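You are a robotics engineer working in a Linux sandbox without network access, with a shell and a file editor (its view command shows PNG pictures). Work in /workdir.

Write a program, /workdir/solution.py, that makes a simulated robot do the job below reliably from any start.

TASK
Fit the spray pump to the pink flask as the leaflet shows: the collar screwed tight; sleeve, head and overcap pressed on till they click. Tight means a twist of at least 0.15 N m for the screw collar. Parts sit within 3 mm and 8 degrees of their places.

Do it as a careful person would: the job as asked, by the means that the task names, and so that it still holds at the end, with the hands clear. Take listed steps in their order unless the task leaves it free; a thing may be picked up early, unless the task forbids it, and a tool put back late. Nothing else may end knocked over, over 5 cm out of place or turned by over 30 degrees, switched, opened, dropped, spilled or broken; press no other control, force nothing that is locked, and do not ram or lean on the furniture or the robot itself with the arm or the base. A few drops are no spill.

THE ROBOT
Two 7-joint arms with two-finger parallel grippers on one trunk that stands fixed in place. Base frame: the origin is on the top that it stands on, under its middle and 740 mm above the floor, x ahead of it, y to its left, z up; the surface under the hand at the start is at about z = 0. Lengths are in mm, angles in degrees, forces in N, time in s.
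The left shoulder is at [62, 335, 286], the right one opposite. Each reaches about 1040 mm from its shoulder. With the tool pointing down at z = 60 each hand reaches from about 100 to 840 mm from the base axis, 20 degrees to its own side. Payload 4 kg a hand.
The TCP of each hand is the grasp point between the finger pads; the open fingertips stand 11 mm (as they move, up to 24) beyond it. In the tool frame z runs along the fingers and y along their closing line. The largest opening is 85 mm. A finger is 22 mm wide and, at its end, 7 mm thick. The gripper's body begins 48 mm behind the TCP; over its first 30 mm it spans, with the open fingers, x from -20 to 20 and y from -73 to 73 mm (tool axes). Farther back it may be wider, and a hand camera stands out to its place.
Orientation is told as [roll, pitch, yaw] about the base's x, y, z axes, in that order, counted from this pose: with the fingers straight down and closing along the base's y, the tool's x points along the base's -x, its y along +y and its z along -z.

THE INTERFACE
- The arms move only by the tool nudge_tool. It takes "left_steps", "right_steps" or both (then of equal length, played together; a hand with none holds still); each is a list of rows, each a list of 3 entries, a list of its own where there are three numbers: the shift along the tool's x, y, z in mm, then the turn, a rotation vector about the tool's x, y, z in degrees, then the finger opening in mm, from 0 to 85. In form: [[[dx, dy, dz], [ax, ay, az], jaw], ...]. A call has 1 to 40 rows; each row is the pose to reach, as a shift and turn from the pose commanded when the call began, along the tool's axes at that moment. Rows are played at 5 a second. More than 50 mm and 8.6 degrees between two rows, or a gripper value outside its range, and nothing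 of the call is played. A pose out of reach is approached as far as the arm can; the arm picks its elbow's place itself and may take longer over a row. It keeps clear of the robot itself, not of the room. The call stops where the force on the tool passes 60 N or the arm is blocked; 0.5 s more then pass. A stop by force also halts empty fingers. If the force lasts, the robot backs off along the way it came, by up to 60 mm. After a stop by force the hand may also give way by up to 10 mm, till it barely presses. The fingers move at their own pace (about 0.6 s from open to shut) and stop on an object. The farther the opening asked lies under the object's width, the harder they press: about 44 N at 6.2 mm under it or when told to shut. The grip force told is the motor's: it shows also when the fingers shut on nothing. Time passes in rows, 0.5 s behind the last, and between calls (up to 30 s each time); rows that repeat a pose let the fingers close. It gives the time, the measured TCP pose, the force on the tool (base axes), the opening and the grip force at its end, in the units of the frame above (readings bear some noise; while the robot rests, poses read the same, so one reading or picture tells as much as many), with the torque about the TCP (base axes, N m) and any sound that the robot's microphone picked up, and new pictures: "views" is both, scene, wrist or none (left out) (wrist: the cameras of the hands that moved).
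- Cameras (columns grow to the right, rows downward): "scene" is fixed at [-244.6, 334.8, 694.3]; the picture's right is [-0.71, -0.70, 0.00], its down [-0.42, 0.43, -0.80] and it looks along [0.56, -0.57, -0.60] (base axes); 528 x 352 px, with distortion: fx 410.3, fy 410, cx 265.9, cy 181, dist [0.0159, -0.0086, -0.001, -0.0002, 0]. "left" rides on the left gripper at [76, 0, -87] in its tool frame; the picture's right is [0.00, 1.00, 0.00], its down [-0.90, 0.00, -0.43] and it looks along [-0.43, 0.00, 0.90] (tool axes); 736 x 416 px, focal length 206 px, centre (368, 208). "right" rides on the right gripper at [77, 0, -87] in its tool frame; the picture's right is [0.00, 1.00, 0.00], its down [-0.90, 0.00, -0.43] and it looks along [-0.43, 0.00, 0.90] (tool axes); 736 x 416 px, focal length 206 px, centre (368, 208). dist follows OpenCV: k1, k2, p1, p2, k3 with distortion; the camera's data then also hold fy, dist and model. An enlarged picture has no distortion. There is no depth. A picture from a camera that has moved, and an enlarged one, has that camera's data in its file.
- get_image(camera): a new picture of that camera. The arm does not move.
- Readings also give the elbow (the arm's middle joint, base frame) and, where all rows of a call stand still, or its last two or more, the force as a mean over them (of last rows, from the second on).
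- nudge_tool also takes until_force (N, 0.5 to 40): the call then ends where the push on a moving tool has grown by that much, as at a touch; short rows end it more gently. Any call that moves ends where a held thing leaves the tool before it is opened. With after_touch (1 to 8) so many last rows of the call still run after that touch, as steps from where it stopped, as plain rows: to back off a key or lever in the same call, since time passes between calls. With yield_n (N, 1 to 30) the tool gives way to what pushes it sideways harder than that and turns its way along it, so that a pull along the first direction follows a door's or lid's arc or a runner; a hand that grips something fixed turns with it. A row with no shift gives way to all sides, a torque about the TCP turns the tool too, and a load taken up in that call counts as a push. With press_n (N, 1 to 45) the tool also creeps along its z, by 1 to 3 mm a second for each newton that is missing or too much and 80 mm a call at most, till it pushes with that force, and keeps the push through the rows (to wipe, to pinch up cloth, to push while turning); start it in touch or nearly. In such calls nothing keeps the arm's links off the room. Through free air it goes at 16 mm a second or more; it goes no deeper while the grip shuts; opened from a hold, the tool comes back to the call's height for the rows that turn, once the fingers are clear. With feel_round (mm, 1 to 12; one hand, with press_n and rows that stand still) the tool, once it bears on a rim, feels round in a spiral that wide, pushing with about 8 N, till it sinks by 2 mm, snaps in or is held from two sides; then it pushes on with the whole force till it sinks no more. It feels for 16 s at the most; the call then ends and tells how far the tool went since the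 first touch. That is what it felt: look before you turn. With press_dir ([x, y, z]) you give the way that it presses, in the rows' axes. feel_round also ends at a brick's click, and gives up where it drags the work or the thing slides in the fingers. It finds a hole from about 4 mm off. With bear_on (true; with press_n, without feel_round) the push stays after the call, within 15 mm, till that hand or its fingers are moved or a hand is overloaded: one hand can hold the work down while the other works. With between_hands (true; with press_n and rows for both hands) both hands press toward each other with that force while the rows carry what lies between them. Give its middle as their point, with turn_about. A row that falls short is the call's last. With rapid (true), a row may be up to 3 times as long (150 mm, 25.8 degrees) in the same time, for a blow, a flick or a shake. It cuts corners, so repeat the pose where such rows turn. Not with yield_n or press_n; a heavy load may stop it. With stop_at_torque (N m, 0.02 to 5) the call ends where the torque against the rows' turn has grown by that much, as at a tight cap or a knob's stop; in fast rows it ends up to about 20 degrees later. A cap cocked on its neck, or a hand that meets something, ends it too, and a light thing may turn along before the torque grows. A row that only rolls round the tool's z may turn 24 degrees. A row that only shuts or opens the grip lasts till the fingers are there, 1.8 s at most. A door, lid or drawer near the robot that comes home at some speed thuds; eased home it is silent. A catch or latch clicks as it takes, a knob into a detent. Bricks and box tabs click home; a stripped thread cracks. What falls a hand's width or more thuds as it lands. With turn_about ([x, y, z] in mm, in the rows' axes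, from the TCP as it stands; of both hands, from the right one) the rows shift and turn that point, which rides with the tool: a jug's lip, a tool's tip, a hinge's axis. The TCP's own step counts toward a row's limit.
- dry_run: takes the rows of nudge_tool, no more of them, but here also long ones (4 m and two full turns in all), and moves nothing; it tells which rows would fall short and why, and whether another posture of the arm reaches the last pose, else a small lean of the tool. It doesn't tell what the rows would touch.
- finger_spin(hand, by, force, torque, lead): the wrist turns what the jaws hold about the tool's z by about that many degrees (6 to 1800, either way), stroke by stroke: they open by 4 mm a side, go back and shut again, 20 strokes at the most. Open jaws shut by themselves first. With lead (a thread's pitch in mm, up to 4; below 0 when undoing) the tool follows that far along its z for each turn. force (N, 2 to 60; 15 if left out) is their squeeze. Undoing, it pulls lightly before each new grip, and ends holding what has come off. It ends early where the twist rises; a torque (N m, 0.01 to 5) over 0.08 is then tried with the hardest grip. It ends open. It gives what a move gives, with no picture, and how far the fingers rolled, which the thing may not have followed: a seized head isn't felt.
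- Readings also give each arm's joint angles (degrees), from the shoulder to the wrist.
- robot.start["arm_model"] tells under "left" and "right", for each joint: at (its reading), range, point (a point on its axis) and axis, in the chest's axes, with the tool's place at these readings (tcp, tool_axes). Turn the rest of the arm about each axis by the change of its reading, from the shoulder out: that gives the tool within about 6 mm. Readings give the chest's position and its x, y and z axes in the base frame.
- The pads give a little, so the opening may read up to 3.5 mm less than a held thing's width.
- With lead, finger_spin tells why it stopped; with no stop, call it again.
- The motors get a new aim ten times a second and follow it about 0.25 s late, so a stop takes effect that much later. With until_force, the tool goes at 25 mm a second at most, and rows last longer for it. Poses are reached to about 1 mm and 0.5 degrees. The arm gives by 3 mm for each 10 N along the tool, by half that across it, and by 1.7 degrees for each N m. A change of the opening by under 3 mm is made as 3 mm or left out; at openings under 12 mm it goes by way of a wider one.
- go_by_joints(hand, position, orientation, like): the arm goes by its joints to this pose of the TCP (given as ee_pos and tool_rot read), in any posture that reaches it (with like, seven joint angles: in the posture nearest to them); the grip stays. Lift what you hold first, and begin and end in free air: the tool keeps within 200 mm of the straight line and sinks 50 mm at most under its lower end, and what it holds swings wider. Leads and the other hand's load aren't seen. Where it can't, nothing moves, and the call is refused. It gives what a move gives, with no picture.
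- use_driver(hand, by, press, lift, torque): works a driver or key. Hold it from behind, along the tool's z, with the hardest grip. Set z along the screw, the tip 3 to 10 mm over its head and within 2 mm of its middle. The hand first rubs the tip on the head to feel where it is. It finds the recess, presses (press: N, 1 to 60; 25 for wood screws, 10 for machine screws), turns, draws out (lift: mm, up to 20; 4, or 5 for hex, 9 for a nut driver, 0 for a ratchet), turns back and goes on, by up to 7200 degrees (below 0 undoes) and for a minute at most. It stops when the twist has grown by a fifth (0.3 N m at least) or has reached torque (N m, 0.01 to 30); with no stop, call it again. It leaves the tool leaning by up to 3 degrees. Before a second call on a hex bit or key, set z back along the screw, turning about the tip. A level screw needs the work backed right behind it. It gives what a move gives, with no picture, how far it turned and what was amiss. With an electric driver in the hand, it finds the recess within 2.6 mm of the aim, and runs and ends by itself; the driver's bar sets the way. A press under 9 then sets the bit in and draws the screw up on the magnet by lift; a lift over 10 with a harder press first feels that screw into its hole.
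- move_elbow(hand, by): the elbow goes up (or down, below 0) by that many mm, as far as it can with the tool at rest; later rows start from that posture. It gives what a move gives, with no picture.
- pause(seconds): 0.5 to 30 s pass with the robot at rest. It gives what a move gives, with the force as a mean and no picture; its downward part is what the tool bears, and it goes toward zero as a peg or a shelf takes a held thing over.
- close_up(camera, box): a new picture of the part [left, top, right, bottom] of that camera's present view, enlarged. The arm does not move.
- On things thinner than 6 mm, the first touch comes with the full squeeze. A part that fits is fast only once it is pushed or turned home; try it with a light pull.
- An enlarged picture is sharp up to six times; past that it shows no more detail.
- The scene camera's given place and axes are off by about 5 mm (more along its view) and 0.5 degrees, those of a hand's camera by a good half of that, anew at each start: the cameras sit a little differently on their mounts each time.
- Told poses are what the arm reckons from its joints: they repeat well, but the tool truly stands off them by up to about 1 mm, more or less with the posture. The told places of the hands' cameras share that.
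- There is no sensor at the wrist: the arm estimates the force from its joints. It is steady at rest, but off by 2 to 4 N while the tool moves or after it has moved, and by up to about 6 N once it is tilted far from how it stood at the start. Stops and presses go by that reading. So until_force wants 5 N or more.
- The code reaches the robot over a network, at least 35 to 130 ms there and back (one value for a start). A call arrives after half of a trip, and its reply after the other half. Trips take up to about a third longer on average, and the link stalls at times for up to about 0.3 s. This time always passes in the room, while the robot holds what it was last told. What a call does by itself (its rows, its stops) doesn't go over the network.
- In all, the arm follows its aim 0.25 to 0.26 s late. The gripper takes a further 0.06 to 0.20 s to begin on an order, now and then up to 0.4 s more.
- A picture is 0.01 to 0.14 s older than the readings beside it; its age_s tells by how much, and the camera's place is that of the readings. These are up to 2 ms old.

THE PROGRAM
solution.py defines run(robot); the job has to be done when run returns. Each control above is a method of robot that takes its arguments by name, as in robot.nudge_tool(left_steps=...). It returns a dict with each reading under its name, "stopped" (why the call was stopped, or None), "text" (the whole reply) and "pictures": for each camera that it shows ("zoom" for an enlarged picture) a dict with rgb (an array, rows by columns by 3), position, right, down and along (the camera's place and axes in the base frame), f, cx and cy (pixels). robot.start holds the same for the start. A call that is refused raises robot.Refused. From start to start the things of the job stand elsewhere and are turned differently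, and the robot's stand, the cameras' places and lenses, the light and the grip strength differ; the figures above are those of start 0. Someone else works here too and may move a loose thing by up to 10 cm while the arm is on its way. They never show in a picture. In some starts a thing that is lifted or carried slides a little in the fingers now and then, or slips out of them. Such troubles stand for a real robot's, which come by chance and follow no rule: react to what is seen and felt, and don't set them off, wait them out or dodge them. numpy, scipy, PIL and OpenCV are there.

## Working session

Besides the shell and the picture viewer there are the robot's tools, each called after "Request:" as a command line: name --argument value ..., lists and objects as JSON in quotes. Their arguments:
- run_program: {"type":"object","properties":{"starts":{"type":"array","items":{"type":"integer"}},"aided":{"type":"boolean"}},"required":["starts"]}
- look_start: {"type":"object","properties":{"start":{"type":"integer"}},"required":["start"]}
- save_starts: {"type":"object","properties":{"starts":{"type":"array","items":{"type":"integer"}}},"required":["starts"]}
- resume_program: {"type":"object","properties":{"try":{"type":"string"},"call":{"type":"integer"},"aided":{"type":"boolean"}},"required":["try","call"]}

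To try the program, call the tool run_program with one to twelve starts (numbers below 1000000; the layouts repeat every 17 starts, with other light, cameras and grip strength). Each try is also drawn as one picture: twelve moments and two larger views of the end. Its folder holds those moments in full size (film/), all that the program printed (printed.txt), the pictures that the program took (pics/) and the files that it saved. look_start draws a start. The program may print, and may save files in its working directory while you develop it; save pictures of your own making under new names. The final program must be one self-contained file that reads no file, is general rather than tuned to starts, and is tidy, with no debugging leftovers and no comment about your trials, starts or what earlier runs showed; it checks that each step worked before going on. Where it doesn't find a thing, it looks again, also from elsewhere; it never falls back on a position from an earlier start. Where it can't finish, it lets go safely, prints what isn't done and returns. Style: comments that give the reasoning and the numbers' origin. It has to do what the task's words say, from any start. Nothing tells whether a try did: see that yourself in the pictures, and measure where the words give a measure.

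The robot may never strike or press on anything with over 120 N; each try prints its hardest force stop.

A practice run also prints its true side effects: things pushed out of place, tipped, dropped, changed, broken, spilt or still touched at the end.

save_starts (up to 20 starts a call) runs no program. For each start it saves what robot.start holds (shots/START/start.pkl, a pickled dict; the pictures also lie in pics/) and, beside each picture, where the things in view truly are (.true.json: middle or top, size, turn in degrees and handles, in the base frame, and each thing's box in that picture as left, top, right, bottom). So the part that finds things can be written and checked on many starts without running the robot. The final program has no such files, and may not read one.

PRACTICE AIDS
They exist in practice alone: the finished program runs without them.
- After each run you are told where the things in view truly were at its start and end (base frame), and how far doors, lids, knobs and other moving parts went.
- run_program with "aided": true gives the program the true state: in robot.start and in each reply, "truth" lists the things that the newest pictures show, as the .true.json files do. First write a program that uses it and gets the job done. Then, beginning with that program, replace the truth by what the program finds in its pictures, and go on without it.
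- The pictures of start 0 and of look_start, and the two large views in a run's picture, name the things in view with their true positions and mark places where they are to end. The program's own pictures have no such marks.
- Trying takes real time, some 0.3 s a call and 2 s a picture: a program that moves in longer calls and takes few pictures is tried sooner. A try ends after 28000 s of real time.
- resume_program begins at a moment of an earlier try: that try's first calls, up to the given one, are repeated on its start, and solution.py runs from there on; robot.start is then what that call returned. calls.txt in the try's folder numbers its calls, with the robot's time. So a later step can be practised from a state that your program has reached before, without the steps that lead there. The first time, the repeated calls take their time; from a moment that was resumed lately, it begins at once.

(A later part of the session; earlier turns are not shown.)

```bash
cd /workdir/runs; cut -c1-260 017_start15/log.txt | head -150
```

```text
   11 [3] rehome left -> None   
   19 [4] rehome right -> None   
   19 [4] unfold -> None   
   60 [34] calibrate left -> None [ 0.63  0.86 -0.91  0.09  0.26 -0.37] rim[349.11 100.44 108.  ]  
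   86 [54] calibrate right -> None [ 1.24  0.17  3.76  0.   -0.08 -0.2 ] rim[349.85  99.8  108.  ]  
  118 [82] survey [4] -> None flask[349.48 100.02 269.94] walls[347.15 104.7  271.32] leaflet[587.73  82.89 266.54] pump holder[318.96 300.6  289.57] closure holder[ 339.74 -120.31  270.22]
        sleeve[426. -33.  12.] seal[432. 383.   6.] piston[342. 235.  23.] overcap[ 264. -262.   19.] collar[441. 154.  12.] head[ 354. -265.    7.] pump body[293. 363.  92.] spring[436. 238.   4.]  cpu7
  135 [90] recognise -> [A(134 0.74 <[431.21 383.14   0.35] ax[-0.  0.  1.]>) A(12 0.33 <[431.25 383.05   9.6 ] ax[ 0. -0. -1.]>)]    T[432.0, 383.0, 5.0] tilt0 z[0.0, 10.0] 
  135 [90]    colour 0.80 support 0.74
  135 [90] examine seal [431.83 382.99   6.  ] [0] -> <[431.21 383.14   0.  ] ax[-0.  0.  1.]>    T[432.0, 383.0, 5.0] tilt0 z[0.0, 10.0] 
  144 [94] sharpen left seal <[431.21 383.14   0.  ] ax[-0.  0.  1.]> -> <[431.28 383.24   0.  ] ax[-0.  0.  1.]>    T[432.0, 383.0, 5.0] tilt0 z[0.0, 10.0] 
  157 [103] take seal G(left held<[ 0.    0.   28.69] ax[ 0.  0. -1.]> spin0 open32) -> None w21.6 ([431.1 383.3  66.4] t0.2 y90)   T[431.0, 383.0, 43.0] tilt0 z[38.0, 48.0] 
  157 [104]    ! dry_run left hand would fall short: row 15, 16, 17 (row 15: joint 6, 7 at its end (1 is at the shoulder); short by 3.0 mm and 31.0 degrees; another posture of the arm reaches the last pose)
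  157 [105]    ! dry_run left hand would fall short: row 28, 29, 30, 31, 32, 33, 34, 35, 36 (row 28: joint 6, 7 at its end (1 is at the shoulder); short by 2.0 mm and 40.0 degrees; another posture of the arm reaches the last pose)
  157 [106]    ! dry_run left hand would fall short: row 28, 29, 30, 31, 32, 33, 34 (row 28: joint 6, 7 at its end (1 is at the shoulder); short by 2.0 mm and 42.0 degrees; another posture of the arm reaches the last pose)
  157 [107]    ! dry_run left hand would fall short: row 28, 29, 30, 31, 32 (row 28: joint 6, 7 at its end (1 is at the shoulder); short by 3.0 mm and 45.0 degrees; another posture of the arm reaches the last pose)
  165 [109] carry left [24] 15.50 -> ([349.44  99.44 132.9 ] t0.3 y-90)   
  177 [118] fit_in_hand -> [<[348.57 101.02 118.98] ax[-0.   -0.01  1.  ]> 0.62 [-0.85  0.82 -0.44]]    T[350.0, 100.0, 124.0] tilt0 z[119.0, 129.0] 
  177 [118] align left seal -> ([349.94  99.31 132.79] t0.4 y-90) now([349.4  99.3 147.7] t0.5 y-90) held<[-1.52  0.98 28.72] ax[ 0.01 -0.   -1.  ]>   T[350.0, 100.0, 124.0] tilt0 z[119.0, 129.0] 
  186 [126] slip left seal -> 0.20    T[350.0, 100.0, 115.0] tilt1 z[109.0, 120.0] 
  188 [127] insert left seal ([349.94  99.31 132.79] t0.4 y-90) -> False at[350.1  99.1 135.3] F[-0.6 -1.2  4.9]   T[350.0, 100.0, 112.0] tilt1 z[107.0, 117.0] 
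  202 [137] fit_in_hand -> [<[348.84 101.3  116.31] ax[-0.  0.  1.]> 0.53 [-0.15  0.94  0.34]]    T[350.0, 100.0, 122.0] tilt1 z[117.0, 127.0] 
  202 [137] align left seal -> ([349.77  99.91 133.82] t0.1 y-90) now([349.7  99.8 145.3] t0.3 y-90) held<[-1.61  0.96 28.98] ax[-0. -0. -1.]>   T[350.0, 100.0, 122.0] tilt1 z[117.0, 127.0] 
  216 [147] fit_in_hand -> [<[348.76 101.07 121.04] ax[-0.    0.01  1.  ]> 0.42 [-0.38 -0.56 -0.35]]    T[350.0, 100.0, 126.0] tilt1 z[120.0, 131.0] 
  216 [147] align left seal -> ([349.34  99.26 132.29] t0.4 y-90) now([349.6  99.6 149.2] t0.3 y-90) held<[-1.57  0.94 28.15] ax[-0.01 -0.   -1.  ]>   T[350.0, 100.0, 126.0] tilt1 z[120.0, 131.0] 
  226 [156] slip left seal -> 0.40    T[349.0, 100.0, 114.0] tilt1 z[108.0, 119.0] 
  228 [157] insert left seal ([349.34  99.26 132.29] t0.4 y-90) -> False at[350.4  99.1 135.2] F[-0.4  0.7  2.6]   T[351.0, 100.0, 112.0] tilt1 z[107.0, 117.0] 
  240 [167] fit_in_hand -> [<[347.59 101.13 117.58] ax[ 0.   -0.01  1.  ]> 0.63 [ 0.76  0.28 -0.5 ]]    T[349.0, 100.0, 123.0] tilt0 z[118.0, 128.0] 
  240 [167] align left seal -> ([350.01  99.57 132.84] t0.2 y-90) now([348.5  99.2 146.4] t0.5 y-90) held<[-1.68  0.86 28.84] ax[-0. -0. -1.]>   T[349.0, 100.0, 123.0] tilt0 z[118.0, 128.0] 
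  250 [175] slip left seal -> 0.20    T[350.0, 100.0, 114.0] tilt1 z[109.0, 119.0] 
  251 [176] insert left seal ([350.01  99.57 132.84] t0.2 y-90) -> False at[350.   99.  135.4] F[-0.6  0.8  4.8]   T[350.0, 100.0, 112.0] tilt1 z[107.0, 117.0] 
  265 [186] fit_in_hand -> [<[348.97 101.35 117.02] ax[-0. -0.  1.]> 0.38 [0.13 0.73 0.32]]    T[350.0, 100.0, 123.0] tilt1 z[118.0, 128.0] 
  265 [186] align left seal -> ([350.02 100.58 133.9 ] t0.1 y-90) now([349.6  99.9 146.1] t0.1 y-90) held<[-1.45  0.68 29.08] ax[ 0. -0. -1.]>   T[350.0, 100.0, 123.0] tilt1 z[118.0, 128.0] 
  274 [194] slip left seal -> 0.45    T[351.0, 101.0, 116.0] tilt1 z[111.0, 121.0] 
  276 [195] insert left seal ([350.02 100.58 133.9 ] t0.1 y-90) -> True at[349.6  99.8 135.4] F[-1.4  1.1  2.1]   T[350.0, 100.0, 112.0] tilt1 z[107.0, 117.0] 
  286 [203]    colour 0.76 support 0.79
  286 [203] inspect seal -> <[348.92  99.55 107.04] ax[0. 0. 1.]>    T[350.0, 99.0, 112.0] tilt1 z[107.0, 117.0] 
  291 [206] sharpen left seal <[348.92  99.57 107.04] ax[0. 0. 1.]> -> <[348.88  99.78 107.04] ax[ 0. -0.  1.]>    T[350.0, 99.0, 112.0] tilt1 z[107.0, 117.0] 
  303 [215] reach_down seal <[348.92  99.55 107.04] ax[0. 0. 1.]> 12 12.00 -> left    T[350.0, 99.0, 112.0] tilt1 z[107.0, 117.0] 
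  304 [216]       [349.   99.6 141.4] F[0.1 0.8 0.9]
  305 [217]       [349.6  99.3 141. ] F[0.2 1.1 3.5]
  306 [218]       [349.5  99.3 140.9] F[0.5 1.3 6.6]
  307 [219]       [349.7  99.2 140.1] F[0.8 1.5 8.2]
  308 [220]       [349.5  99.2 139. ] F[0.8 1.3 8.1]
  309 [221]       [349.3  99.1 138.6] F[ 1.4  1.3 11.5]
  310 [222]       [349.3  99.2 136.6] F[ 1.8 -0.2 11.5]
  311 [223]       [349.3  99.7 135. ] F[ 1.4 -0.5 10.9]
  312 [224]       [349.1  99.5 134.2] F[ 1.5  1.9 14.2]
  313 [225]       [349.   99.4 134.1] F[ 0.3  0.8 18.7]
  314 [226]       [349.   99.5 134.1] F[-0.1  1.2 21. ]
  316 [227] press seal <[348.92  99.55 107.04] ax[0. 0. 1.]> -> None    T[349.0, 100.0, 105.0] tilt0 z[100.0, 110.0] 
  322 [233]    colour 0.84 support 0.79
  322 [233] inspect seal -> <[348.29  99.87 100.13] ax[-0.    0.01  1.  ]>    T[349.0, 100.0, 105.0] tilt0 z[100.0, 110.0] 
  322 [233] install seal -> None    T[349.0, 100.0, 105.0] tilt0 z[100.0, 110.0] cpu9
  330 [239] recognise -> [A(128 0.78 <[295.94 364.69   8.  ] ax[ 0. -0.  1.]>) A(-7 0.19 <[292.86 362.96 100.84] ax[-0.  0. -1.]>)]    T[296.0, 365.0, 54.0] tilt1 z[8.0, 100.0] 
  330 [239]    colour 0.66 support 0.78
  330 [239] examine pump body [292.73 362.93  92.  ] [5] -> <[295.94 364.69   8.  ] ax[ 0. -0.  1.]>    T[296.0, 365.0, 54.0] tilt1 z[8.0, 100.0] 
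  336 [243] sharpen left pump body <[295.94 364.69   8.  ] ax[ 0. -0.  1.]> -> <[295.79 364.7    8.  ] ax[ 0. -0.  1.]>    T[296.0, 365.0, 54.0] tilt1 z[8.0, 100.0] 
  354 [252] take pump body G(left held<[ 23.77   0.   105.94] ax[-0.26  0.   -0.97]> spin300 open31) -> None w20.3 ([299.5 366.9 227.4] t14.9 y30)   T[297.0, 365.0, 165.0] tilt0 z[119.0, 212.0] 
  357 [254] carry left [24] 98.00 -> ([349.54 106.31 132.  ] t15.0 y90)   
  370 [263] fit_in_hand -> [<[349.24 103.68 122.66] ax[-0.01  0.    1.  ]> 0.74 [-1.03 -1.42  0.59]]    T[350.0, 103.0, 168.0] tilt1 z[122.0, 214.0] 
  370 [263] align left pump body -> ([349.2  102.82 131.93] t14.8 y90) now([349.2 106.4 230. ] t15.1 y90) held<[ 25.33  -0.31 104.34] ax[-0.26 -0.01 -0.97]>   T[350.0, 103.0, 168.0] tilt1 z[122.0, 214.0] 
  391 [275] slip left pump body -> 0.00    T[349.0, 101.0, 97.0] tilt0 z[51.0, 144.0] 
  396 [277]       [349.5 102.2 141.8] F[-1.9  2.  11.2]
  396 [277] insert left pump body ([349.2  102.82 131.93] t14.8 y90) -> True at[349.5 102.2 141.8] F[-1.9  2.  11.2]   T[353.0, 100.0, 82.0] tilt4 z[35.0, 129.0] 
  406 [285]    colour 0.74 support 0.80
  406 [285] inspect pump body -> <[348.22  99.8   19.9 ] ax[0.   0.01 1.  ]>    T[349.0, 100.0, 66.0] tilt0 z[20.0, 112.0] 
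  406 [285] install pump body -> None    T[349.0, 100.0, 66.0] tilt0 z[20.0, 112.0] cpu4
  414 [291] recognise -> [A(34 0.66 <[435.16 237.34  17.5 ] ax[ 0.  0. -1.]>) A(34 0.66 <[435.15 237.32  -0.42] ax[-0. -0.  1.]>)]    T[436.0, 237.0, 9.0] tilt0 z[0.0, 18.0] 
  414 [291]    colour 0.83 support 0.66
  414 [291] examine spring [435.63 237.56   4.  ] [0] -> <[435.16 237.34  18.  ] ax[ 0.  0. -1.]>    T[436.0, 237.0, 9.0] tilt0 z[0.0, 18.0] 
  419 [295] sharpen left spring <[435.16 237.34   0.  ] ax[-0. -0.  1.]> -> <[435.2  238.03  -0.  ] ax[-0. -0.  1.]>    T[436.0, 237.0, 9.0] tilt0 z[0.0, 18.0] 
  437 [307] take spring G(left held<[ 0.    0.   33.26] ax[ 0.  0. -1.]> spin0 open16) -> None w6.4 ([435.1 238.2  70.3] t0.1 y90)   T[435.0, 237.0, 46.0] tilt1 z[37.0, 55.0] 
  437 [308]    ! dry_run left hand would fall short: row 15, 16, 17, 18 (row 15: joint 6, 7 at its end (1 is at the shoulder); short by 2.0 mm and 37.0 degrees; another posture of the arm reaches the last pose)
  437 [309]    ! dry_run left hand would fall short: row 28, 29, 30, 31, 32, 33, 34, 35, 36 (row 28: joint 6, 7 at its end (1 is at the shoulder); short by 2.0 mm and 44.0 degrees; another posture of the arm reaches the last pose)
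  437 [310]    ! dry_run left hand would fall short: row 28, 29, 30, 31, 32, 33, 34 (row 28: joint 6, 7 at its end (1 is at the shoulder); short by 3.0 mm and 45.0 degrees; another posture of the arm reaches the last pose)
  437 [311]    ! dry_run left hand would fall short: row 28, 29, 30, 31, 32 (row 28: joint 6, 7 at its end (1 is at the shoulder); short by 2.0 mm and 46.0 degrees; another posture of the arm reaches the last pose)
  437 [312]    ! dry_run left hand would fall short: row 27, 28, 29, 30 (row 27: joint 6, 7 at its end (1 is at the shoulder); short by 3.0 mm and 54.0 degrees; another posture of the arm reaches the last pose)
  445 [314] carry left [24] 19.50 -> ([348.04 100.13 137.6 ] t0.1 y-75)   
  454 [323] fit_in_hand -> [<[346.92 101.77 123.56] ax[ 0.02 -0.07  1.  ]> 0.34 [ 0.16 -0.34 -0.12]]    T[348.0, 101.0, 132.0] tilt0 z[123.0, 141.0] 
  454 [323] align left spring -> ([348.73 101.06 137.66] t4.2 y-75) now([347.8 100.3 156.8] t0.1 y-75) held<[-1.71  0.47 33.24] ax[ 0.07 -0.   -1.  ]>   T[348.0, 101.0, 132.0] tilt0 z[123.0, 141.0] 
  470 [333] fit_in_hand -> [<[350.63  99.03 126.65] ax[-0.   -0.01  1.  ]> 0.38 [-0.05  0.22 -0.15]]    T[350.0, 101.0, 132.0] tilt4 z[123.0, 142.0] 
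  470 [333] align left spring -> ([347.32 102.79 135.08] t4.9 y-75) now([349.5 101.1 157.4] t4.4 y-75) held<[-0.07 -0.45 30.83] ax[ 0.08 -0.   -1.  ]>   T[350.0, 101.0, 132.0] tilt4 z[123.0, 142.0] 
  481 [342] slip left spring -> 2.67    T[347.0, 102.0, 120.0] tilt5 z[111.0, 129.0] 
  481 [342] insert left spring ([347.32 102.79 135.08] t4.9 y-75) -> False at[347.2 102.8 145. ] F[-0.2  0.2 -0.7]   T[347.0, 102.0, 120.0] tilt5 z[111.0, 129.0] 
  499 [352] fit_in_hand -> [<[348.59 101.17 123.08] ax[ 0.01 -0.05  1.  ]> 0.33 [-0.2   0.14 -0.16]]    T[348.0, 102.0, 129.0] tilt5 z[120.0, 138.0] 
  499 [352] align left spring -> ([346.7  104.12 135.  ] t8.0 y-75) now([347.4 103.  153.9] t4.8 y-75) held<[-0.52 -0.53 30.89] ax[ 0.14 -0.   -0.99]>   T[348.0, 102.0, 129.0] tilt5 z[120.0, 138.0] 
  514 [362] fit_in_hand -> [<[347.48 101.47 123.16] ax[ 0.01 -0.03  1.  ]> 0.40 [-0.21 -0.1  -0.37]]    T[348.0, 102.0, 130.0] tilt8 z[120.0, 139.0] 
  514 [362] align left spring -> ([347.22 104.09 135.48] t9.7 y-75) now([346.9 104.2 154.6] t8.1 y-75) held<[-1.67  0.24 31.52] ax[ 0.17 -0.   -0.99]>   T[348.0, 102.0, 130.0] tilt8 z[120.0, 139.0] 
  525 [370] slip left spring -> 0.00    T[348.0, 101.0, 120.0] tilt9 z[110.0, 129.0] 
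  527 [371] insert left spring ([347.22 104.09 135.48] t9.7 y-75) -> True at[346.9 104.6 138. ] F[-0.2  0.3 -0.4]   T[348.0, 102.0, 113.0] tilt10 z[103.0, 123.0] 
  533 [376] install spring -> None    T[349.0, 99.0, 95.0] tilt0 z[86.0, 104.0] cpu9
  539 [382] recognise -> [A(57 0.83 <[342.09 234.63  16.15] ax[ 0. -0.  1.]>) A(8 0.36 <[342.07 234.6   47.17] ax[-0.  0. -1.]>)]    T[343.0, 234.0, 30.0] tilt0 z[16.0, 44.0] 
  539 [382]    colour 0.72 support 0.83
  539 [382] examine piston [341.92 234.62  23.  ] [4] -> <[342.09 234.63  16.  ] ax[ 0. -0.  1.]>    T[343.0, 234.0, 30.0] tilt0 z[16.0, 44.0] 
  552 [388] sharpen right piston <[342.09 234.63  16.  ] ax[ 0. -0.  1.]> -> <[342.83 234.14  16.  ] ax[ 0. -0.  1.]>    T[343.0, 234.0, 30.0] tilt0 z[16.0, 44.0] 
  571 [400] take piston G(right held<[ 0.    0.   38.17] ax[ 0.  0. -1.]> spin0 open17) -> None w4.0 ([342.4 234.8  92. ] t0.4 y90)   T[343.0, 234.0, 67.0] tilt1 z[53.0, 81.0] 
  574 [402] carry right [24] 20.00 -> ([348.22 101.27 142.8 ] t0.3 y90)   
  593 [411] rehome left -> None   
  593 [412] fit_in_hand -> [<[348.43  99.59 123.99] ax[0. 0. 1.]> 0.65 [ 0.57 -0.79  0.24]]    T[349.0, 100.0, 138.0] tilt0 z[124.0, 152.0] 
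  593 [412] align right piston -> ([348.55 100.91 142.55] t0.3 y90) now([348.5 100.9 162.3] t0.1 y90) held<[-1.25 -0.13 38.31] ax[ 0.    0.01 -1.  ]>   T[349.0, 100.0, 138.0] tilt0 z[124.0, 152.0] 
  601 [418] slip right piston -> 0.20    T[349.0, 100.0, 127.0] tilt1 z[113.0, 141.0] 
  603 [419] insert right piston ([348.55 100.91 142.55] t0.3 y90) -> True at[349.  101.  145.6] F[-0.3  0.5  5.1]   T[349.0, 100.0, 121.0] tilt1 z[107.0, 135.0] 
  613 [427]    colour 0.72 support 0.74
  613 [427] inspect piston -> <[349.48 100.13 106.86] ax[-0.01 -0.01  1.  ]>    T[349.0, 100.0, 121.0] tilt1 z[107.0, 135.0] 
  616 [430] sharpen right piston <[349.33 100.01 106.86] ax[0. 0. 1.]> -> <[348.85  99.39 106.86] ax[ 0. -0.  1.]>    T[349.0, 100.0, 121.0] tilt1 z[107.0, 135.0] 
  628 [439] reach_down piston <[349.48 100.13 106.86] ax[-0.01 -0.01  1.  ]> 0 30.00 -> right    T[349.0, 100.0, 121.0] tilt1 z[107.0, 135.0] 
  629 [440]       [345.9 101.6 158.8] F[ 0.  -0.9 -0.2]
  630 [441]       [346.1 102.  158.5] F[-0.3 -1.1  2.3]
  630 [442]       [346.  101.4 158.3] F[-0.3 -0.7  4.1]
  632 [443]       [346.6 102.3 156.9] F[-0.2 -1.   6. ]
  632 [444]       [345.9 102.1 156.3] F[-0.5 -0.8  7.4]
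  633 [445]       [345.4 101.2 155.9] F[-1.1 -1.   8.6]
  634 [446]       [346.6 101.2 154.5] F[-0.9 -0.7  9.9]
  635 [447]       [346.6 102.1 154. ] F[-1.  -1.4 12.4]
  636 [448]       [346.2 102.3 153.8] F[-0.6 -0.9 13.9]
  637 [449]       [345.9 102.5 153.5] F[-1.1 -0.6 16.8]
  638 [450]       [345.1 101.6 153.1] F[-0.9  0.  18.6]
  639 [451]       [346.1 101.6 152.7] F[-1.9 -0.2 21.8]
  641 [452] press piston <[349.48 100.13 106.86] ax[-0.01 -0.01  1.  ]> -> None    T[349.0, 99.0, 117.0] tilt4 z[103.0, 131.0] 
  647 [458]    colour 0.72 support 0.71
  647 [458] inspect piston -> <[349.32  98.76 102.93] ax[-0.05 -0.04  1.  ]>    T[349.0, 99.0, 117.0] tilt4 z[103.0, 131.0] 
  647 [458] install piston -> None    T[349.0, 99.0, 117.0] tilt4 z[103.0, 131.0] cpu5
  658 [466] recognise -> [A(141 0.63 <[439.2  154.31  -0.03] ax[-0.  0.  1.]>) A(65 0.47 <[439.28 154.52  20.29] ax[ 0. -0. -1.]>)]    T[440.0, 154.0, 13.0] tilt0 z[0.0, 25.0] 
  658 [466]    colour 0.79 support 0.63
  658 [466] examine collar [441.21 153.5   12.  ] [0] -> <[439.2  154.31   0.  ] ax[-0.  0.  1.]>    T[440.0, 154.0, 13.0] tilt0 z[0.0, 25.0] 
  667 [470] sharpen left collar <[439.2  154.31   0.  ] ax[-0.  0.  1.]> -> <[439.29 154.41   0.  ] ax[-0.  0.  1.]>    T[440.0, 154.0, 13.0] tilt0 z[0.0, 25.0] 
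  682 [479] take collar G(left held<[ 0.   0.  30.9] ax[ 0.  0. -1.]> spin0 open37) -> None w26.9 ([439.7 154.5  68.1] t0.1 y90)   T[440.0, 154.0, 50.0] tilt0 z[37.0, 62.0] 
  682 [480]    ! dry_run left hand would fall short: row 15, 16, 17, 18 (row 15: joint 6, 7 at its end (1 is at the shoulder); short by 1.0 mm and 41.0 degrees; another posture of the arm reaches the last pose)
  682 [481]    ! dry_run left hand would fall short: row 15, 16, 17, 18, 19 (row 15: joint 6, 7 at its end (1 is at the shoulder); short by 2.0 mm and 41.0 degrees; another posture of the arm reaches the last pose)
  682 [482]    ! dry_run left hand would fall short: row 29, 30, 31, 32, 33, 34, 35 (row 29: joint 6, 7 at its end (1 is at the shoulder); short by 1.0 mm and 48.0 degrees; another posture of the arm reaches the last pose)
  682 [483]    ! dry_run left hand would fall short: row 29, 30, 31, 32, 33 (row 29: joint 6, 7 at its end (1 is at the shoulder); short by 1.0 mm and 48.0 degrees; another posture of the arm reaches the last pose)
  682 [484]    ! dry_run left hand would fall short: row 28, 29, 30, 31 (row 28: joint 6, 7 at its end (1 is at the shoulder); short by 1.0 mm and 56.0 degrees; another posture of the arm reaches the last pose)
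  690 [486] carry left [24] 42.00 -> ([348.54  99.92 133.1 ] t0.1 y-75)   
  699 [495] fit_in_hand -> [<[347.24 100.34 144.27] ax[ 0. -0.  1.]> 0.69 [-0.49  0.28 -0.18]]    T[348.0, 100.0, 157.0] tilt0 z[144.0, 169.0] 
  699 [495] align left collar -> ([349.05  99.36 132.85] t0.2 y-75) now([348.2  99.7 175.3] t0.2 y-75) held<[-0.98  0.71 31.03] ax[ 0.  0. -1.]>   T[348.0, 100.0, 157.0] tilt0 z[144.0, 169.0] 
  713 [505] slip left collar -> 0.20    T[349.0, 99.0, 128.0] tilt0 z[115.0, 140.0] 
  716 [506]       [349.7  98.2 140.9] F[-0.8  1.4 11.8]
  717 [507]       [349.5  99.9 130.6] F[ 3.6 -2.5  5.9]
  717 [507] insert left collar ([349.05  99.36 132.85] t0.2 y-75) -> True at[349.5  99.9 130.6] F[ 3.6 -2.5  5.9]   T[350.0, 100.0, 115.0] tilt0 z[102.0, 127.0] 
  727 [515]    colour 0.94 support 0.74
  727 [515] inspect collar -> <[349.01 100.7  102.45] ax[0. 0. 1.]>    T[350.0, 100.0, 115.0] tilt0 z[102.0, 127.0] 
  733 [518] sharpen left collar <[349.05 100.73 102.45] ax[0. 0. 1.]> -> <[349.19 100.65 102.45] ax[ 0. -0.  1.]>    T[350.0, 100.0, 115.0] tilt0 z[102.0, 127.0] 
  744 [525] reach_down collar <[349.01 100.7  102.45] ax[0. 0. 1.]> 37.30 6 -> left    T[350.0, 100.0, 115.0] tilt0 z[102.0, 127.0] 
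  816 [527]    ! finger_spin fingers rolled: 893.0 | strokes: 7 | stopped: the twist at the wrist rose to the torque asked for
  819 [529] screw <[349.01 100.7  102.45] ax[0. 0. 1.]> -> True   
  825 [535]    colour 0.81 support 0.64
  825 [535] inspect collar -> <[349.52 100.61  94.89] ax[0. 0. 1.]>    T[350.0, 100.0, 107.0] tilt0 z[95.0, 120.0] 
  825 [535] install collar -> None    T[350.0, 100.0, 107.0] tilt0 z[95.0, 120.0] cpu6
  835 [543] recognise -> [A(272 0.74 <[424.73 -33.17  -0.11] ax[0. 0. 1.]>) A(123 0.51 <[424.71 -33.15  21.34] ax[ 0.  0. -1.]>)]    T[425.0, -33.0, 11.0] tilt0 z[0.0, 23.0] 
```

```bash
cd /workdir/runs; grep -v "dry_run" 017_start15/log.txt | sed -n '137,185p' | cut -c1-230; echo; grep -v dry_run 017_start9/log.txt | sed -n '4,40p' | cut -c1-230
```

```text
  835 [543]    colour 0.75 support 0.74
  835 [543] examine sleeve [425.7  -33.06  12.  ] [0] -> <[424.73 -33.17   0.  ] ax[0. 0. 1.]>    T[425.0, -33.0, 11.0] tilt0 z[0.0, 23.0] 
  847 [549] sharpen left sleeve <[424.73 -33.17   0.  ] ax[0. 0. 1.]> -> <[424.13 -32.5   -0.  ] ax[-0. -0.  1.]>    T[425.0, -33.0, 11.0] tilt0 z[0.0, 23.0] 
  865 [561] take sleeve G(left held<[ 0.    0.   31.83] ax[ 0.  0. -1.]> spin102 open42) -> None w31.7 ([423.6 -32.3  68.5] t0.0 y-168)   T[424.0, -32.0, 48.0] tilt0 z[37.0, 60.0] 
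  868 [563] carry left [24] 47.00 -> ([347.63 100.15 128.7 ] t0.0 y-150)   
  878 [572] fit_in_hand -> [<[347.3  100.98 144.59] ax[ 0. -0.  1.]> 0.72 [ 1.24  0.63 -0.13]]    T[348.0, 101.0, 156.0] tilt0 z[144.0, 167.0] 
  878 [572] align left sleeve -> ([350.3  100.21 127.68] t0.1 y-150) now([348.3 100.5 175.4] t0.2 y-150) held<[ 0.63  0.81 30.81] ax[-0.  0. -1.]>   T[348.0, 101.0, 156.0] tilt0 z[144.0, 167.0] 
  893 [582] slip left sleeve -> 0.20    T[350.0, 100.0, 127.0] tilt0 z[116.0, 138.0] 
  897 [584] insert left sleeve ([350.3  100.21 127.68] t0.1 y-150) -> True at[350.9 100.3 128.1] F[1.5 0.3 1.9]   T[351.0, 100.0, 108.0] tilt0 z[97.0, 120.0] 
  907 [592]    colour 0.62 support 0.64
  907 [592] inspect sleeve -> <[349.31 100.44  95.94] ax[ 0. -0.  1.]>    T[350.0, 100.0, 107.0] tilt0 z[96.0, 118.0] 
  910 [595] sharpen left sleeve <[349.34 100.39  95.94] ax[0. 0. 1.]> -> <[349.36 100.48  95.94] ax[-0.  0.  1.]>    T[350.0, 100.0, 107.0] tilt0 z[96.0, 118.0] 
  922 [604] reach_down sleeve <[349.31 100.44  95.94] ax[ 0. -0.  1.]> 18.50 24.50 -> left    T[350.0, 100.0, 107.0] tilt0 z[96.0, 118.0] 
  923 [605]       [349.1 100.5 142.4] F[1.1 1.1 1.6]
  924 [606]       [349.4 100.2 142.3] F[0.9 1.4 4.2]
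  925 [607]       [349.6 100.2 142.2] F[0.2 1.8 8.3]
  926 [608]       [349.5 100.2 142. ] F[ 1.1  1.9 12.2]
  927 [609]       [349.5 100.  141.9] F[ 0.8  2.  15.1]
  928 [610]    ! nudge_tool heard: snap
  928 [610]       [349.3 100.7 141. ] F[ 0.6  1.8 17.4]
  929 [611]       [349.3 100.5 141. ] F[ 0.5  3.2 21.6]
  931 [612] press sleeve <[349.31 100.44  95.94] ax[ 0. -0.  1.]> -> None    T[350.0, 100.0, 106.0] tilt0 z[95.0, 117.0] 
  937 [618]    colour 0.68 support 0.74
  937 [618] inspect sleeve -> <[349.57 100.41  94.74] ax[ 0. -0.  1.]>    T[350.0, 100.0, 106.0] tilt0 z[95.0, 117.0] 
  937 [618] install sleeve -> None    T[350.0, 100.0, 106.0] tilt0 z[95.0, 117.0] cpu5
  948 [626] recognise -> [A(76 0.73 <[ 353.83 -264.12   -0.07] ax[ 0. -0.  1.]>) A(53 0.59 <[ 353.84 -264.12   12.88] ax[-0.  0. -1.]>)]    T[354.0, -264.0, 7.0] tilt0 z[0.0, 14.0] 
  948 [626]    colour 0.78 support 0.73
  948 [626] examine head [ 353.9  -264.64    7.  ] [0] -> <[ 353.83 -264.12    0.  ] ax[ 0. -0.  1.]>    T[354.0, -264.0, 7.0] tilt0 z[0.0, 14.0] 
  960 [633] sharpen left head <[ 353.83 -264.12    0.  ] ax[ 0. -0.  1.]> -> <[ 352.88 -263.39    0.  ] ax[ 0. -0.  1.]>    T[354.0, -264.0, 7.0] tilt0 z[0.0, 14.0] 
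  977 [644] take head G(left held<[ 0.    0.   26.47] ax[ 0.  0. -1.]> spin90 open23) -> None w12.8 ([ 352.2 -263.6   63.8] t0.2 y180)   T[354.0, -264.0, 44.0] tilt0 z[37.0, 51.0] 
  981 [646] carry left [24] 17.00 -> ([348.63 100.54 154.2 ] t0.2 y-150)   
  992 [655] fit_in_hand -> [<[349.4  102.22 144.34] ax[ 0. -0.  1.]> 0.58 [ 0.12 -0.18 -0.34]]    T[350.0, 102.0, 151.0] tilt0 z[144.0, 158.0] 
  992 [655] align left head -> ([348.98  99.   153.32] t0.2 y-150) now([349.  100.7 171. ] t0.4 y-150) held<[-1.2   0.93 26.66] ax[ 0.  0. -1.]>   T[350.0, 102.0, 151.0] tilt0 z[144.0, 158.0] 
 1003 [664] slip left head -> 0.20    T[351.0, 100.0, 140.0] tilt0 z[133.0, 147.0] 
 1005 [665]       [349.2  98.7 156.7] F[-0.3  0.7  7. ]
 1005 [665] insert left head ([348.98  99.   153.32] t0.2 y-150) -> False at[349.2  98.7 156.7] F[-0.3  0.7  7. ]   T[351.0, 100.0, 137.0] tilt1 z[130.0, 144.0] 
 1017 [675] fit_in_hand -> [<[348.98 101.36 139.68] ax[0.01 0.   1.  ]> 0.57 [-0.21  0.37 -0.48]]    T[350.0, 101.0, 147.0] tilt0 z[140.0, 154.0] 
 1017 [675] align left head -> ([348.58  98.68 153.53] t0.2 y-150) now([348.5  99.3 166.7] t0.6 y-150) held<[-1.74  1.44 27.01] ax[ 0.  0. -1.]>   T[350.0, 101.0, 147.0] tilt0 z[140.0, 154.0] 
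 1025 [681] slip left head -> 0.40    T[351.0, 100.0, 140.0] tilt0 z[133.0, 147.0] 
 1026 [682]       [349.1  98.3 156.8] F[0.5 1.8 7.8]
 1026 [682] insert left head ([348.58  98.68 153.53] t0.2 y-150) -> False at[349.1  98.3 156.8] F[0.5 1.8 7.8]   T[351.0, 99.0, 137.0] tilt0 z[130.0, 144.0] 
 1038 [692] fit_in_hand -> [<[348.5  100.89 139.73] ax[ 0.01 -0.    1.  ]> 0.55 [-0.34 -0.68 -0.67]]    T[349.0, 100.0, 147.0] tilt0 z[140.0, 154.0] 
 1038 [692] align left head -> ([348.1   98.9  153.29] t0.0 y-150) now([347.9  99.6 166.7] t0.6 y-150) held<[-1.35  0.63 26.97] ax[-0.  0. -1.]>   T[349.0, 100.0, 147.0] tilt0 z[140.0, 154.0] 
 1048 [700] slip left head -> 0.20    T[350.0, 100.0, 140.0] tilt0 z[133.0, 147.0] 
 1050 [701]       [349.7  98.4 156.6] F[0.1 0.7 7.8]
 1050 [701] insert left head ([348.1   98.9  153.29] t0.0 y-150) -> False at[349.7  98.4 156.6] F[0.1 0.7 7.8]   T[352.0, 99.0, 137.0] tilt1 z[130.0, 144.0] 
 1061 [711] fit_in_hand -> [<[347.21 100.91 140.16] ax[ 0.01 -0.    1.  ]> 0.60 [-0.11  0.3  -0.2 ]]    T[348.0, 100.0, 147.0] tilt0 z[140.0, 154.0] 
 1061 [711] align left head -> ([348.23  99.04 153.74] t0.0 y-150) now([346.8  99.5 167.1] t0.4 y-150) held<[-1.25  0.92 26.94] ax[ 0. -0. -1.]>   T[348.0, 100.0, 147.0] tilt0 z[140.0, 154.0] 
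 1070 [718] slip left head -> 0.20    T[350.0, 100.0, 140.0] tilt0 z[133.0, 147.0] 

   59 [34] calibrate left -> None [-3.05 -2.53 -5.51 -0.23  0.17 -0.13] rim[349.09 -49.89 108.  ]  
   85 [54] calibrate right -> None [-2.3  -1.27 -0.81 -0.42  0.07 -0.13] rim[349.75 -50.37 108.  ]  
  118 [82] survey [4] -> None flask[349.76 -49.32 270.  ] walls[346.85 -50.17 269.76] leaflet[558.19 -38.69 277.27] pump holder[257.79 176.78 268.38] closure holder[ 312.94 -247.12  271.98]
        overcap[ 352. -141.   19.] seal[393. 169.   6.] sleeve[255.  10.  12.] piston[256. 107.  23.] collar[ 412. -335.   12.] head[313.  46.   7.] pump body[260. 249.  92.] spring[ 251. -159.    4.]  cpu7
  134 [90] recognise -> [A(115 0.68 <[393.51 168.39  -0.21] ax[0. 0. 1.]>) A(42 0.41 <[393.55 168.08   9.  ] ax[-0. -0. -1.]>)]    T[394.0, 169.0, 5.0] tilt0 z[0.0, 10.0] 
  134 [90]    colour 0.81 support 0.68
  134 [90] examine seal [393.   169.32   6.  ] [0] -> <[393.51 168.39   0.  ] ax[0. 0. 1.]>    T[394.0, 169.0, 5.0] tilt0 z[0.0, 10.0] 
  142 [93] rehome left -> None   
  149 [97] sharpen right seal <[393.51 168.39   0.  ] ax[0. 0. 1.]> -> <[393.75 168.61   0.  ] ax[0. 0. 1.]>    T[394.0, 169.0, 5.0] tilt0 z[0.0, 10.0] 
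  165 [108] take seal G(right held<[ 0.    0.   28.69] ax[ 0.  0. -1.]> spin0 open32) -> None w21.2 ([393.2 168.3  65.4] t0.2 y90)   T[393.0, 169.0, 42.0] tilt0 z[37.0, 47.0] 
  169 [110] carry right [24] 15.50 -> ([349.71 -50.58 133.1 ] t0.2 y90)   
  179 [119] fit_in_hand -> [<[348.75 -50.17 119.4 ] ax[-0.    0.01  1.  ]> 0.66 [-0.14 -0.23 -0.4 ]]    T[349.0, -50.0, 125.0] tilt0 z[120.0, 130.0] 
  179 [119] align right seal -> ([349.81 -51.14 132.49] t0.6 y90) now([348.9 -50.4 147.8] t0.0 y90) held<[ 0.23 -0.15 28.4 ] ax[ 0.01 -0.   -1.  ]>   T[349.0, -50.0, 125.0] tilt0 z[120.0, 130.0] 
  186 [125] slip right seal -> 0.00    T[349.0, -50.0, 114.0] tilt0 z[109.0, 119.0] 
  188 [126]       [349.4 -51.5 134.6] F[-0.3 -1.2  6.4]
  188 [126] insert right seal ([349.81 -51.14 132.49] t0.6 y90) -> False at[349.4 -51.5 134.6] F[-0.3 -1.2  6.4]   T[350.0, -50.0, 111.0] tilt1 z[106.0, 117.0] 
  199 [136] fit_in_hand -> [<[350.82 -54.68 112.53] ax[-0.    0.02  1.  ]> 0.40 [ 0.48  2.65 -0.92]]    T[350.0, -50.0, 123.0] tilt1 z[118.0, 128.0] 
  199 [136] align right seal -> ([349.59 -45.29 137.72] t2.1 y90) now([350.3 -51.2 146.6] t0.7 y90) held<[-3.9   0.59 34.03] ax[ 0.04 -0.   -1.  ]>   T[350.0, -50.0, 123.0] tilt1 z[118.0, 128.0] 
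  210 [146] fit_in_hand -> [<[349.67 -45.35 122.82] ax[ 0.   -0.01  1.  ]> 0.65 [-0.36  0.47  0.02]]    T[350.0, -44.0, 130.0] tilt2 z[124.0, 135.0] 
  210 [146] align right seal -> ([349.52 -47.11 134.8 ] t1.4 y90) now([349.6 -45.3 153.1] t2.0 y90) held<[-1.1   0.23 30.26] ax[ 0.02 -0.   -1.  ]>   T[350.0, -44.0, 130.0] tilt2 z[124.0, 135.0] 
  220 [154] slip right seal -> 0.00    T[349.0, -45.0, 116.0] tilt2 z[111.0, 121.0] 
  222 [155] insert right seal ([349.52 -47.11 134.8 ] t1.4 y90) -> True at[349.9 -47.4 136.2] F[-0.1 -0.8  4.3]   T[350.0, -46.0, 113.0] tilt2 z[108.0, 119.0] 
  231 [163] inspect seal -> None    T[350.0, -50.0, 109.0] tilt21 z[99.0, 119.0] 
  236 [169] recognise -> [A(38 0.51 <[345.3  -44.38 100.88] ax[ 0.32 -0.51  0.8 ]>) A(35 0.46 <[347.7  -48.8  107.58] ax[-0.26  0.55 -0.79]>)]    T[350.0, -50.0, 109.0] tilt21 z[99.0, 119.0] cpu9
  248 [172] recognise -> [A(5 0.39 <[348.32 -55.37  15.4 ] ax[-0.  0. -1.]>) A(0 0.00 <[350.24 -52.92   7.45] ax[ 0. -0.  1.]>)]    T[350.0, -50.0, 109.0] tilt21 z[99.0, 119.0] 
  248 [172] examine seal [349.73 -47.48 113.39] [5] -> None    T[350.0, -50.0, 109.0] tilt21 z[99.0, 119.0] cpu10
  280 [200] survey -> None flask[349.19 -49.68 270.09] walls[346.85 -50.17 269.76] leaflet[558.19 -38.69 277.27] pump holder[257.1  176.25 268.01] closure holder[ 312.98 -246.92  272.1 ]
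        sealNone sleeve[254.  10.  12.] piston[253. 107.  23.] overcap[ 361. -146.   19.] collar[ 411. -336.   12.] head[310.  46.   7.] pump body[159. 692.  11.] spring[ 249. -159.    4.]  cpu6
  320 [232] rehome left -> None   
  343 [259] survey -> None flask[349.64 -50.95 269.92] walls[346.85 -50.17 269.76] leaflet[558.19 -38.69 277.27] pump holder[257.79 175.05 268.08] closure holder[ 313.05 -247.05  272.04]
        overcap[ 355. -146.   19.] sleeve[254.  10.  12.] piston[255. 107.  23.] seal[501. 703.   6.] collar[ 414. -335.   12.] head[310.  42.   7.] pump body[258. 245.  92.] spring[ 253. -160.    4.]  cpu14
  365 [267] recognise -> [A(21 0.58 <[501.05 702.54  17.3 ] ax[-0.01 -0.88 -0.47]>) A(16 0.67 <[500.7  693.49  12.97] ax[0.01 0.88 0.48]>)]    T[350.0, -50.0, 109.0] tilt21 z[99.0, 119.0] 
  370 [270] recognise -> [A(30 0.64 <[507.13 703.78  14.79] ax[-0.01 -0.89 -0.46]>) A(27 0.74 <[507.83 694.73  10.39] ax[0.02 0.89 0.46]>)]    T[350.0, -50.0, 109.0] tilt21 z[99.0, 119.0] 
  370 [270]    colour 0.00 support 0.64
  370 [270] examine seal [500.76 703.4    6.  ] [0] -> None    T[350.0, -50.0, 109.0] tilt21 z[99.0, 119.0] cpu5
  383 [278] recognise -> [A(-34 0.12 <[418.12 -42.6   15.67] ax[-0.88 -0.38  0.29]>) A(-35 0.12 <[409.62 -48.36  17.43] ax[ 0.88  0.38 -0.29]>)]    T[350.0, -50.0, 109.0] tilt21 z[99.0, 119.0] cpu4
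  383 [278] examine seal [434.33 -60.08   6.  ] [0] -> None    T[350.0, -50.0, 109.0] tilt21 z[99.0, 119.0] cpu4
```

```bash
cd /workdir/runs; grep -v dry_run 017_start4/log.txt | sed -n '4,75p' | grep -v "recognise\|colour\|slip" | cut -c1-215
```

```text
   60 [34] calibrate left -> None [-0.28 -0.31 -2.15  0.27 -0.03  0.36] rim[299.84  -1.07 108.  ]  
   85 [54] calibrate right -> None [-1.19  0.2  -0.37  0.19 -0.16  0.09] rim[300.22   0.01 108.  ]  
   94 [57] rehome right -> None   
  122 [83] survey [4] -> None flask[299.75  -1.59 269.95] walls[297.94  -0.93 269.44] leaflet[541.3  107.38 265.77] pump holder[225.2  233.21 285.62] closure holder[ 290.87 -219.99  270.  ]
        overcap[ 359. -152.   19.] seal[370. 265.   6.] piston[242. 166.  23.] sleeve[ 236. -296.   12.] collar[218.  78.  12.] head[340.  53.   7.] pump body[204. 304.  92.] spring[328. 291.   4.]  cpu7
  138 [91] examine seal [369.73 264.86   6.  ] [0] -> <[369.73 265.92   0.  ] ax[0. 0. 1.]>    T[370.0, 267.0, 5.0] tilt0 z[0.0, 10.0] 
  145 [94] pick NONE seal False 4.5
  145 [94] pick NONE seal False 1
  156 [97] sharpen right seal <[369.73 265.92   0.  ] ax[0. 0. 1.]> -> <[370.17 266.77   0.  ] ax[ 0. -0.  1.]>    T[370.0, 267.0, 5.0] tilt0 z[0.0, 10.0] 
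  167 [104] take seal G(right held<[-7.73  0.   26.43] ax[ 0.71  0.   -0.71]> spin24 open32) -> None w21.6 ([374.9 254.9  61.3] t45.1 y114)   T[370.0, 267.0, 41.0] tilt0 z[36.0, 47.0] 
  177 [110] carry right [36] 45 -> ([ 459.03 -288.64   24.4 ] t44.9 y-60)   
  187 [115] set_down right seal [36] -> None    T[440.0, -258.0, 5.0] tilt0 z[0.0, 10.0] 
  193 [121] examine seal [ 449.31 -272.43   11.46] [0] -> <[ 439.95 -257.91    0.  ] ax[-0.  0.  1.]>    T[440.0, -258.0, 5.0] tilt0 z[0.0, 10.0] 
  199 [124] sharpen right seal <[ 439.95 -257.91    0.  ] ax[-0.  0.  1.]> -> <[ 440.25 -257.83    0.  ] ax[-0.  0.  1.]>    T[440.0, -258.0, 5.0] tilt0 z[0.0, 10.0] 
  215 [135] take seal G(right held<[ 0.    0.   28.69] ax[ 0.  0. -1.]> spin0 open32) -> None w21.6 ([ 439.8 -258.    66.2] t0.2 y90)   T[440.0, -258.0, 42.0] tilt0 z[37.0, 47.0] 
  218 [137] carry right [24] 15.50 -> ([299.77   0.34 133.8 ] t0.2 y90)   
  227 [146] fit_in_hand -> [<[300.33  -0.74 120.25] ax[-0.    0.01  1.  ]> 0.68 [-0.17 -0.64 -0.59]]    T[300.0, 0.0, 126.0] tilt0 z[121.0, 131.0] 
  227 [146] align right seal -> ([300.04  -0.19 133.46] t0.7 y90) now([300.2   0.1 149.8] t0.2 y90) held<[-0.79  0.02 29.55] ax[ 0.01 -0.   -1.  ]>   T[300.0, 0.0, 126.0] tilt0 z[121.0, 131.0] 
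  236 [153]       [300.1   0.1 135.9] F[-0.3 -1.   6.1]
  236 [153] insert right seal ([300.04  -0.19 133.46] t0.7 y90) -> False at[300.1   0.1 135.9] F[-0.3 -1.   6.1]   T[300.0, 1.0, 112.0] tilt1 z[106.0, 117.0] 
  247 [163] fit_in_hand -> [<[299.78   2.18 120.28] ax[ 0.   -0.04  1.  ]> 0.45 [-0.59 -2.77  1.05]]    T[300.0, 0.0, 122.0] tilt1 z[117.0, 128.0] 
  247 [163] align right seal -> ([299.29  -4.82 131.85] t1.6 y90) now([299.7  -0.3 146.5] t0.7 y90) held<[ 2.15  0.13 26.25] ax[-0.03  0.   -1.  ]>   T[300.0, 0.0, 122.0] tilt1 z[117.0, 128.0] 
  263 [173] fit_in_hand -> [<[299.95  -6.51 117.26] ax[0.   0.04 1.  ]> 0.68 [ 0.81  2.09 -1.2 ]]    T[300.0, -5.0, 123.0] tilt1 z[118.0, 129.0] 
  263 [173] align right seal -> ([300.01  -0.56 133.49] t0.9 y90) now([299.7  -4.5 147.4] t1.5 y90) held<[-1.22  0.24 30.18] ax[ 0.02  0.   -1.  ]>   T[300.0, -5.0, 123.0] tilt1 z[118.0, 129.0] 
  274 [183] fit_in_hand -> [<[300.02  -1.28 120.  ] ax[-0.  0.  1.]> 0.69 [ 0.15  0.15 -0.56]]    T[300.0, 0.0, 125.0] tilt1 z[120.0, 131.0] 
  274 [183] align right seal -> ([300.27  -0.59 133.54] t0.7 y90) now([299.8  -0.6 149.6] t0.5 y90) held<[-0.94  0.22 29.6 ] ax[ 0.01 -0.   -1.  ]>   T[300.0, 0.0, 125.0] tilt1 z[120.0, 131.0] 
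  281 [188]       [300.7  -0.4 135.9] F[ 0.5 -0.6  6.5]
  281 [188] insert right seal ([300.27  -0.59 133.54] t0.7 y90) -> False at[300.7  -0.4 135.9] F[ 0.5 -0.6  6.5]   T[301.0, 0.0, 112.0] tilt1 z[107.0, 117.0] 
  291 [198] fit_in_hand -> [<[299.79   0.83 119.66] ax[ 0.   -0.03  1.  ]> 0.45 [-0.17 -2.79  0.91]]    T[300.0, -1.0, 122.0] tilt1 z[117.0, 128.0] 
  291 [198] align right seal -> ([300.39  -4.87 132.09] t0.8 y90) now([300.   -0.8 146.3] t0.7 y90) held<[ 1.31 -0.11 26.66] ax[-0.01 -0.   -1.  ]>   T[300.0, -1.0, 122.0] tilt1 z[117.0, 128.0] 
  293 [199] PRINT Trying again, as the seal does not go on.
  299 [202] carry right [18] 45 -> ([ 448.6  -272.04   26.68] t0.8 y10)   
  304 [205]    ! nudge_tool stopped in row 2 (right hand): the force on the tool changed by as much as was asked; the commanded pose now lies on the row's line, as far along as the tool got
  307 [207] set_down right seal [18] -> None    T[449.0, -272.0, 5.0] tilt0 z[0.0, 10.0] 
  310 [209] withdraw seal -> None    T[449.0, -272.0, 5.0] tilt0 z[0.0, 10.0] 
  316 [215] examine seal [ 449.33 -271.48    7.91] [0] -> <[ 449.59 -271.71    0.  ] ax[-0. -0.  1.]>    T[449.0, -272.0, 5.0] tilt0 z[0.0, 10.0] 
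  320 [218] sharpen right seal <[ 449.59 -271.71    0.  ] ax[-0. -0.  1.]> -> <[ 449.29 -271.91    0.  ] ax[-0.  0.  1.]>    T[449.0, -272.0, 5.0] tilt0 z[0.0, 10.0] 
  333 [226] take seal G(right held<[ 0.    0.   28.69] ax[ 0.  0. -1.]> spin0 open32) -> None w21.2 ([ 449.1 -272.    65.9] t0.1 y90)   T[449.0, -271.0, 42.0] tilt0 z[37.0, 47.0] 
  337 [228] carry right [24] 15.50 -> ([300.55  -4.44 133.4 ] t0.2 y90)   
  346 [237] fit_in_hand -> [<[299.96  -5.01 118.28] ax[-0.    0.02  1.  ]> 0.69 [ 0.28  2.94 -1.42]]    T[300.0, -4.0, 125.0] tilt0 z[120.0, 130.0] 
  346 [237] align right seal -> ([300.46  -1.36 133.2 ] t1.1 y90) now([299.8  -4.7 148.4] t0.3 y90) held<[-0.2   0.27 30.12] ax[ 0.02 -0.01 -1.  ]>   T[300.0, -4.0, 125.0] tilt0 z[120.0, 130.0] 
  357 [246]       [300.1  -1.1 135.4] F[ 0.2 -0.8  7. ]
  357 [246] insert right seal ([300.46  -1.36 133.2 ] t1.1 y90) -> False at[300.1  -1.1 135.4] F[ 0.2 -0.8  7. ]   T[300.0, 0.0, 112.0] tilt1 z[107.0, 117.0] 
  371 [256] fit_in_hand -> [<[301.27  -4.05 118.06] ax[ 0.01 -0.01  1.  ]> 0.46 [ 0.87 -2.43  1.19]]    T[301.0, -1.0, 122.0] tilt1 z[117.0, 128.0] 
  371 [256] align right seal -> ([300.87  -0.93 133.69] t0.6 y90) now([300.9  -1.9 146.1] t1.4 y90) held<[-2.74  0.7  27.98] ax[ 0.01 -0.01 -1.  ]>   T[301.0, -1.0, 122.0] tilt1 z[117.0, 128.0] 
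  378 [262] insert right seal ([300.87  -0.93 133.69] t0.6 y90) -> False at[300.1  -0.4 137.8] F[ 1.5 -0.9 -1. ]   T[300.0, 0.0, 114.0] tilt0 z[109.0, 119.0] 
  394 [272] fit_in_hand -> [<[301.31   1.12 122.93] ax[ 0.   -0.01  1.  ]> 0.50 [-0.48 -1.86  0.77]]    T[302.0, 0.0, 126.0] tilt1 z[121.0, 131.0] 
  394 [272] align right seal -> ([301.24  -6.89 132.86] t0.5 y90) now([301.7  -0.8 150.5] t0.5 y90) held<[ 1.78 -0.18 27.58] ax[-0.01 -0.   -1.  ]>   T[302.0, 0.0, 126.0] tilt1 z[121.0, 131.0] 
  405 [282] fit_in_hand -> [<[300.82  -8.33 117.94] ax[-0.    0.02  1.  ]> 0.68 [-0.5   3.59 -1.64]]    T[301.0, -7.0, 125.0] tilt0 z[119.0, 130.0] 
  405 [282] align right seal -> ([300.44  -1.44 132.93] t1.3 y90) now([300.8  -7.4 148. ] t0.4 y90) held<[-0.87  0.22 30.06] ax[ 0.02 -0.01 -1.  ]>   T[301.0, -7.0, 125.0] tilt0 z[119.0, 130.0] 
  416 [292] fit_in_hand -> [<[300.51  -0.68 118.6 ] ax[-0.   -0.01  1.  ]> 0.67 [-0.23  0.68 -0.95]]    T[300.0, 0.0, 124.0] tilt1 z[119.0, 130.0] 
  416 [292] align right seal -> ([300.56  -1.56 133.15] t1.0 y90) now([300.8  -1.4 148.2] t1.3 y90) held<[ 0.1  -0.08 29.61] ax[ 0.01 -0.01 -1.  ]>   T[300.0, 0.0, 124.0] tilt1 z[119.0, 130.0] 
  428 [301]       [300.4  -1.5 135.5] F[-0.2 -2.9  5.8]
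  428 [301] insert right seal ([300.56  -1.56 133.15] t1.0 y90) -> False at[300.4  -1.5 135.5] F[-0.2 -2.9  5.8]   T[300.0, -1.0, 112.0] tilt1 z[107.0, 117.0] 
  430 [302] PRINT Trying again, as the seal does not go on.
  435 [305] carry right [18] 45 -> ([ 450.12 -271.9    29.6 ] t1.0 y130)   
  440 [308]    ! nudge_tool stopped in row 4 (right hand): the force on the tool changed by as much as was asked; the commanded pose now lies on the row's line, as far along as the tool got
  444 [310] set_down right seal [18] -> None    T[450.0, -271.0, 5.0] tilt0 z[0.0, 10.0] 
  449 [312] withdraw seal -> None    T[450.0, -271.0, 5.0] tilt0 z[0.0, 10.0] 
```

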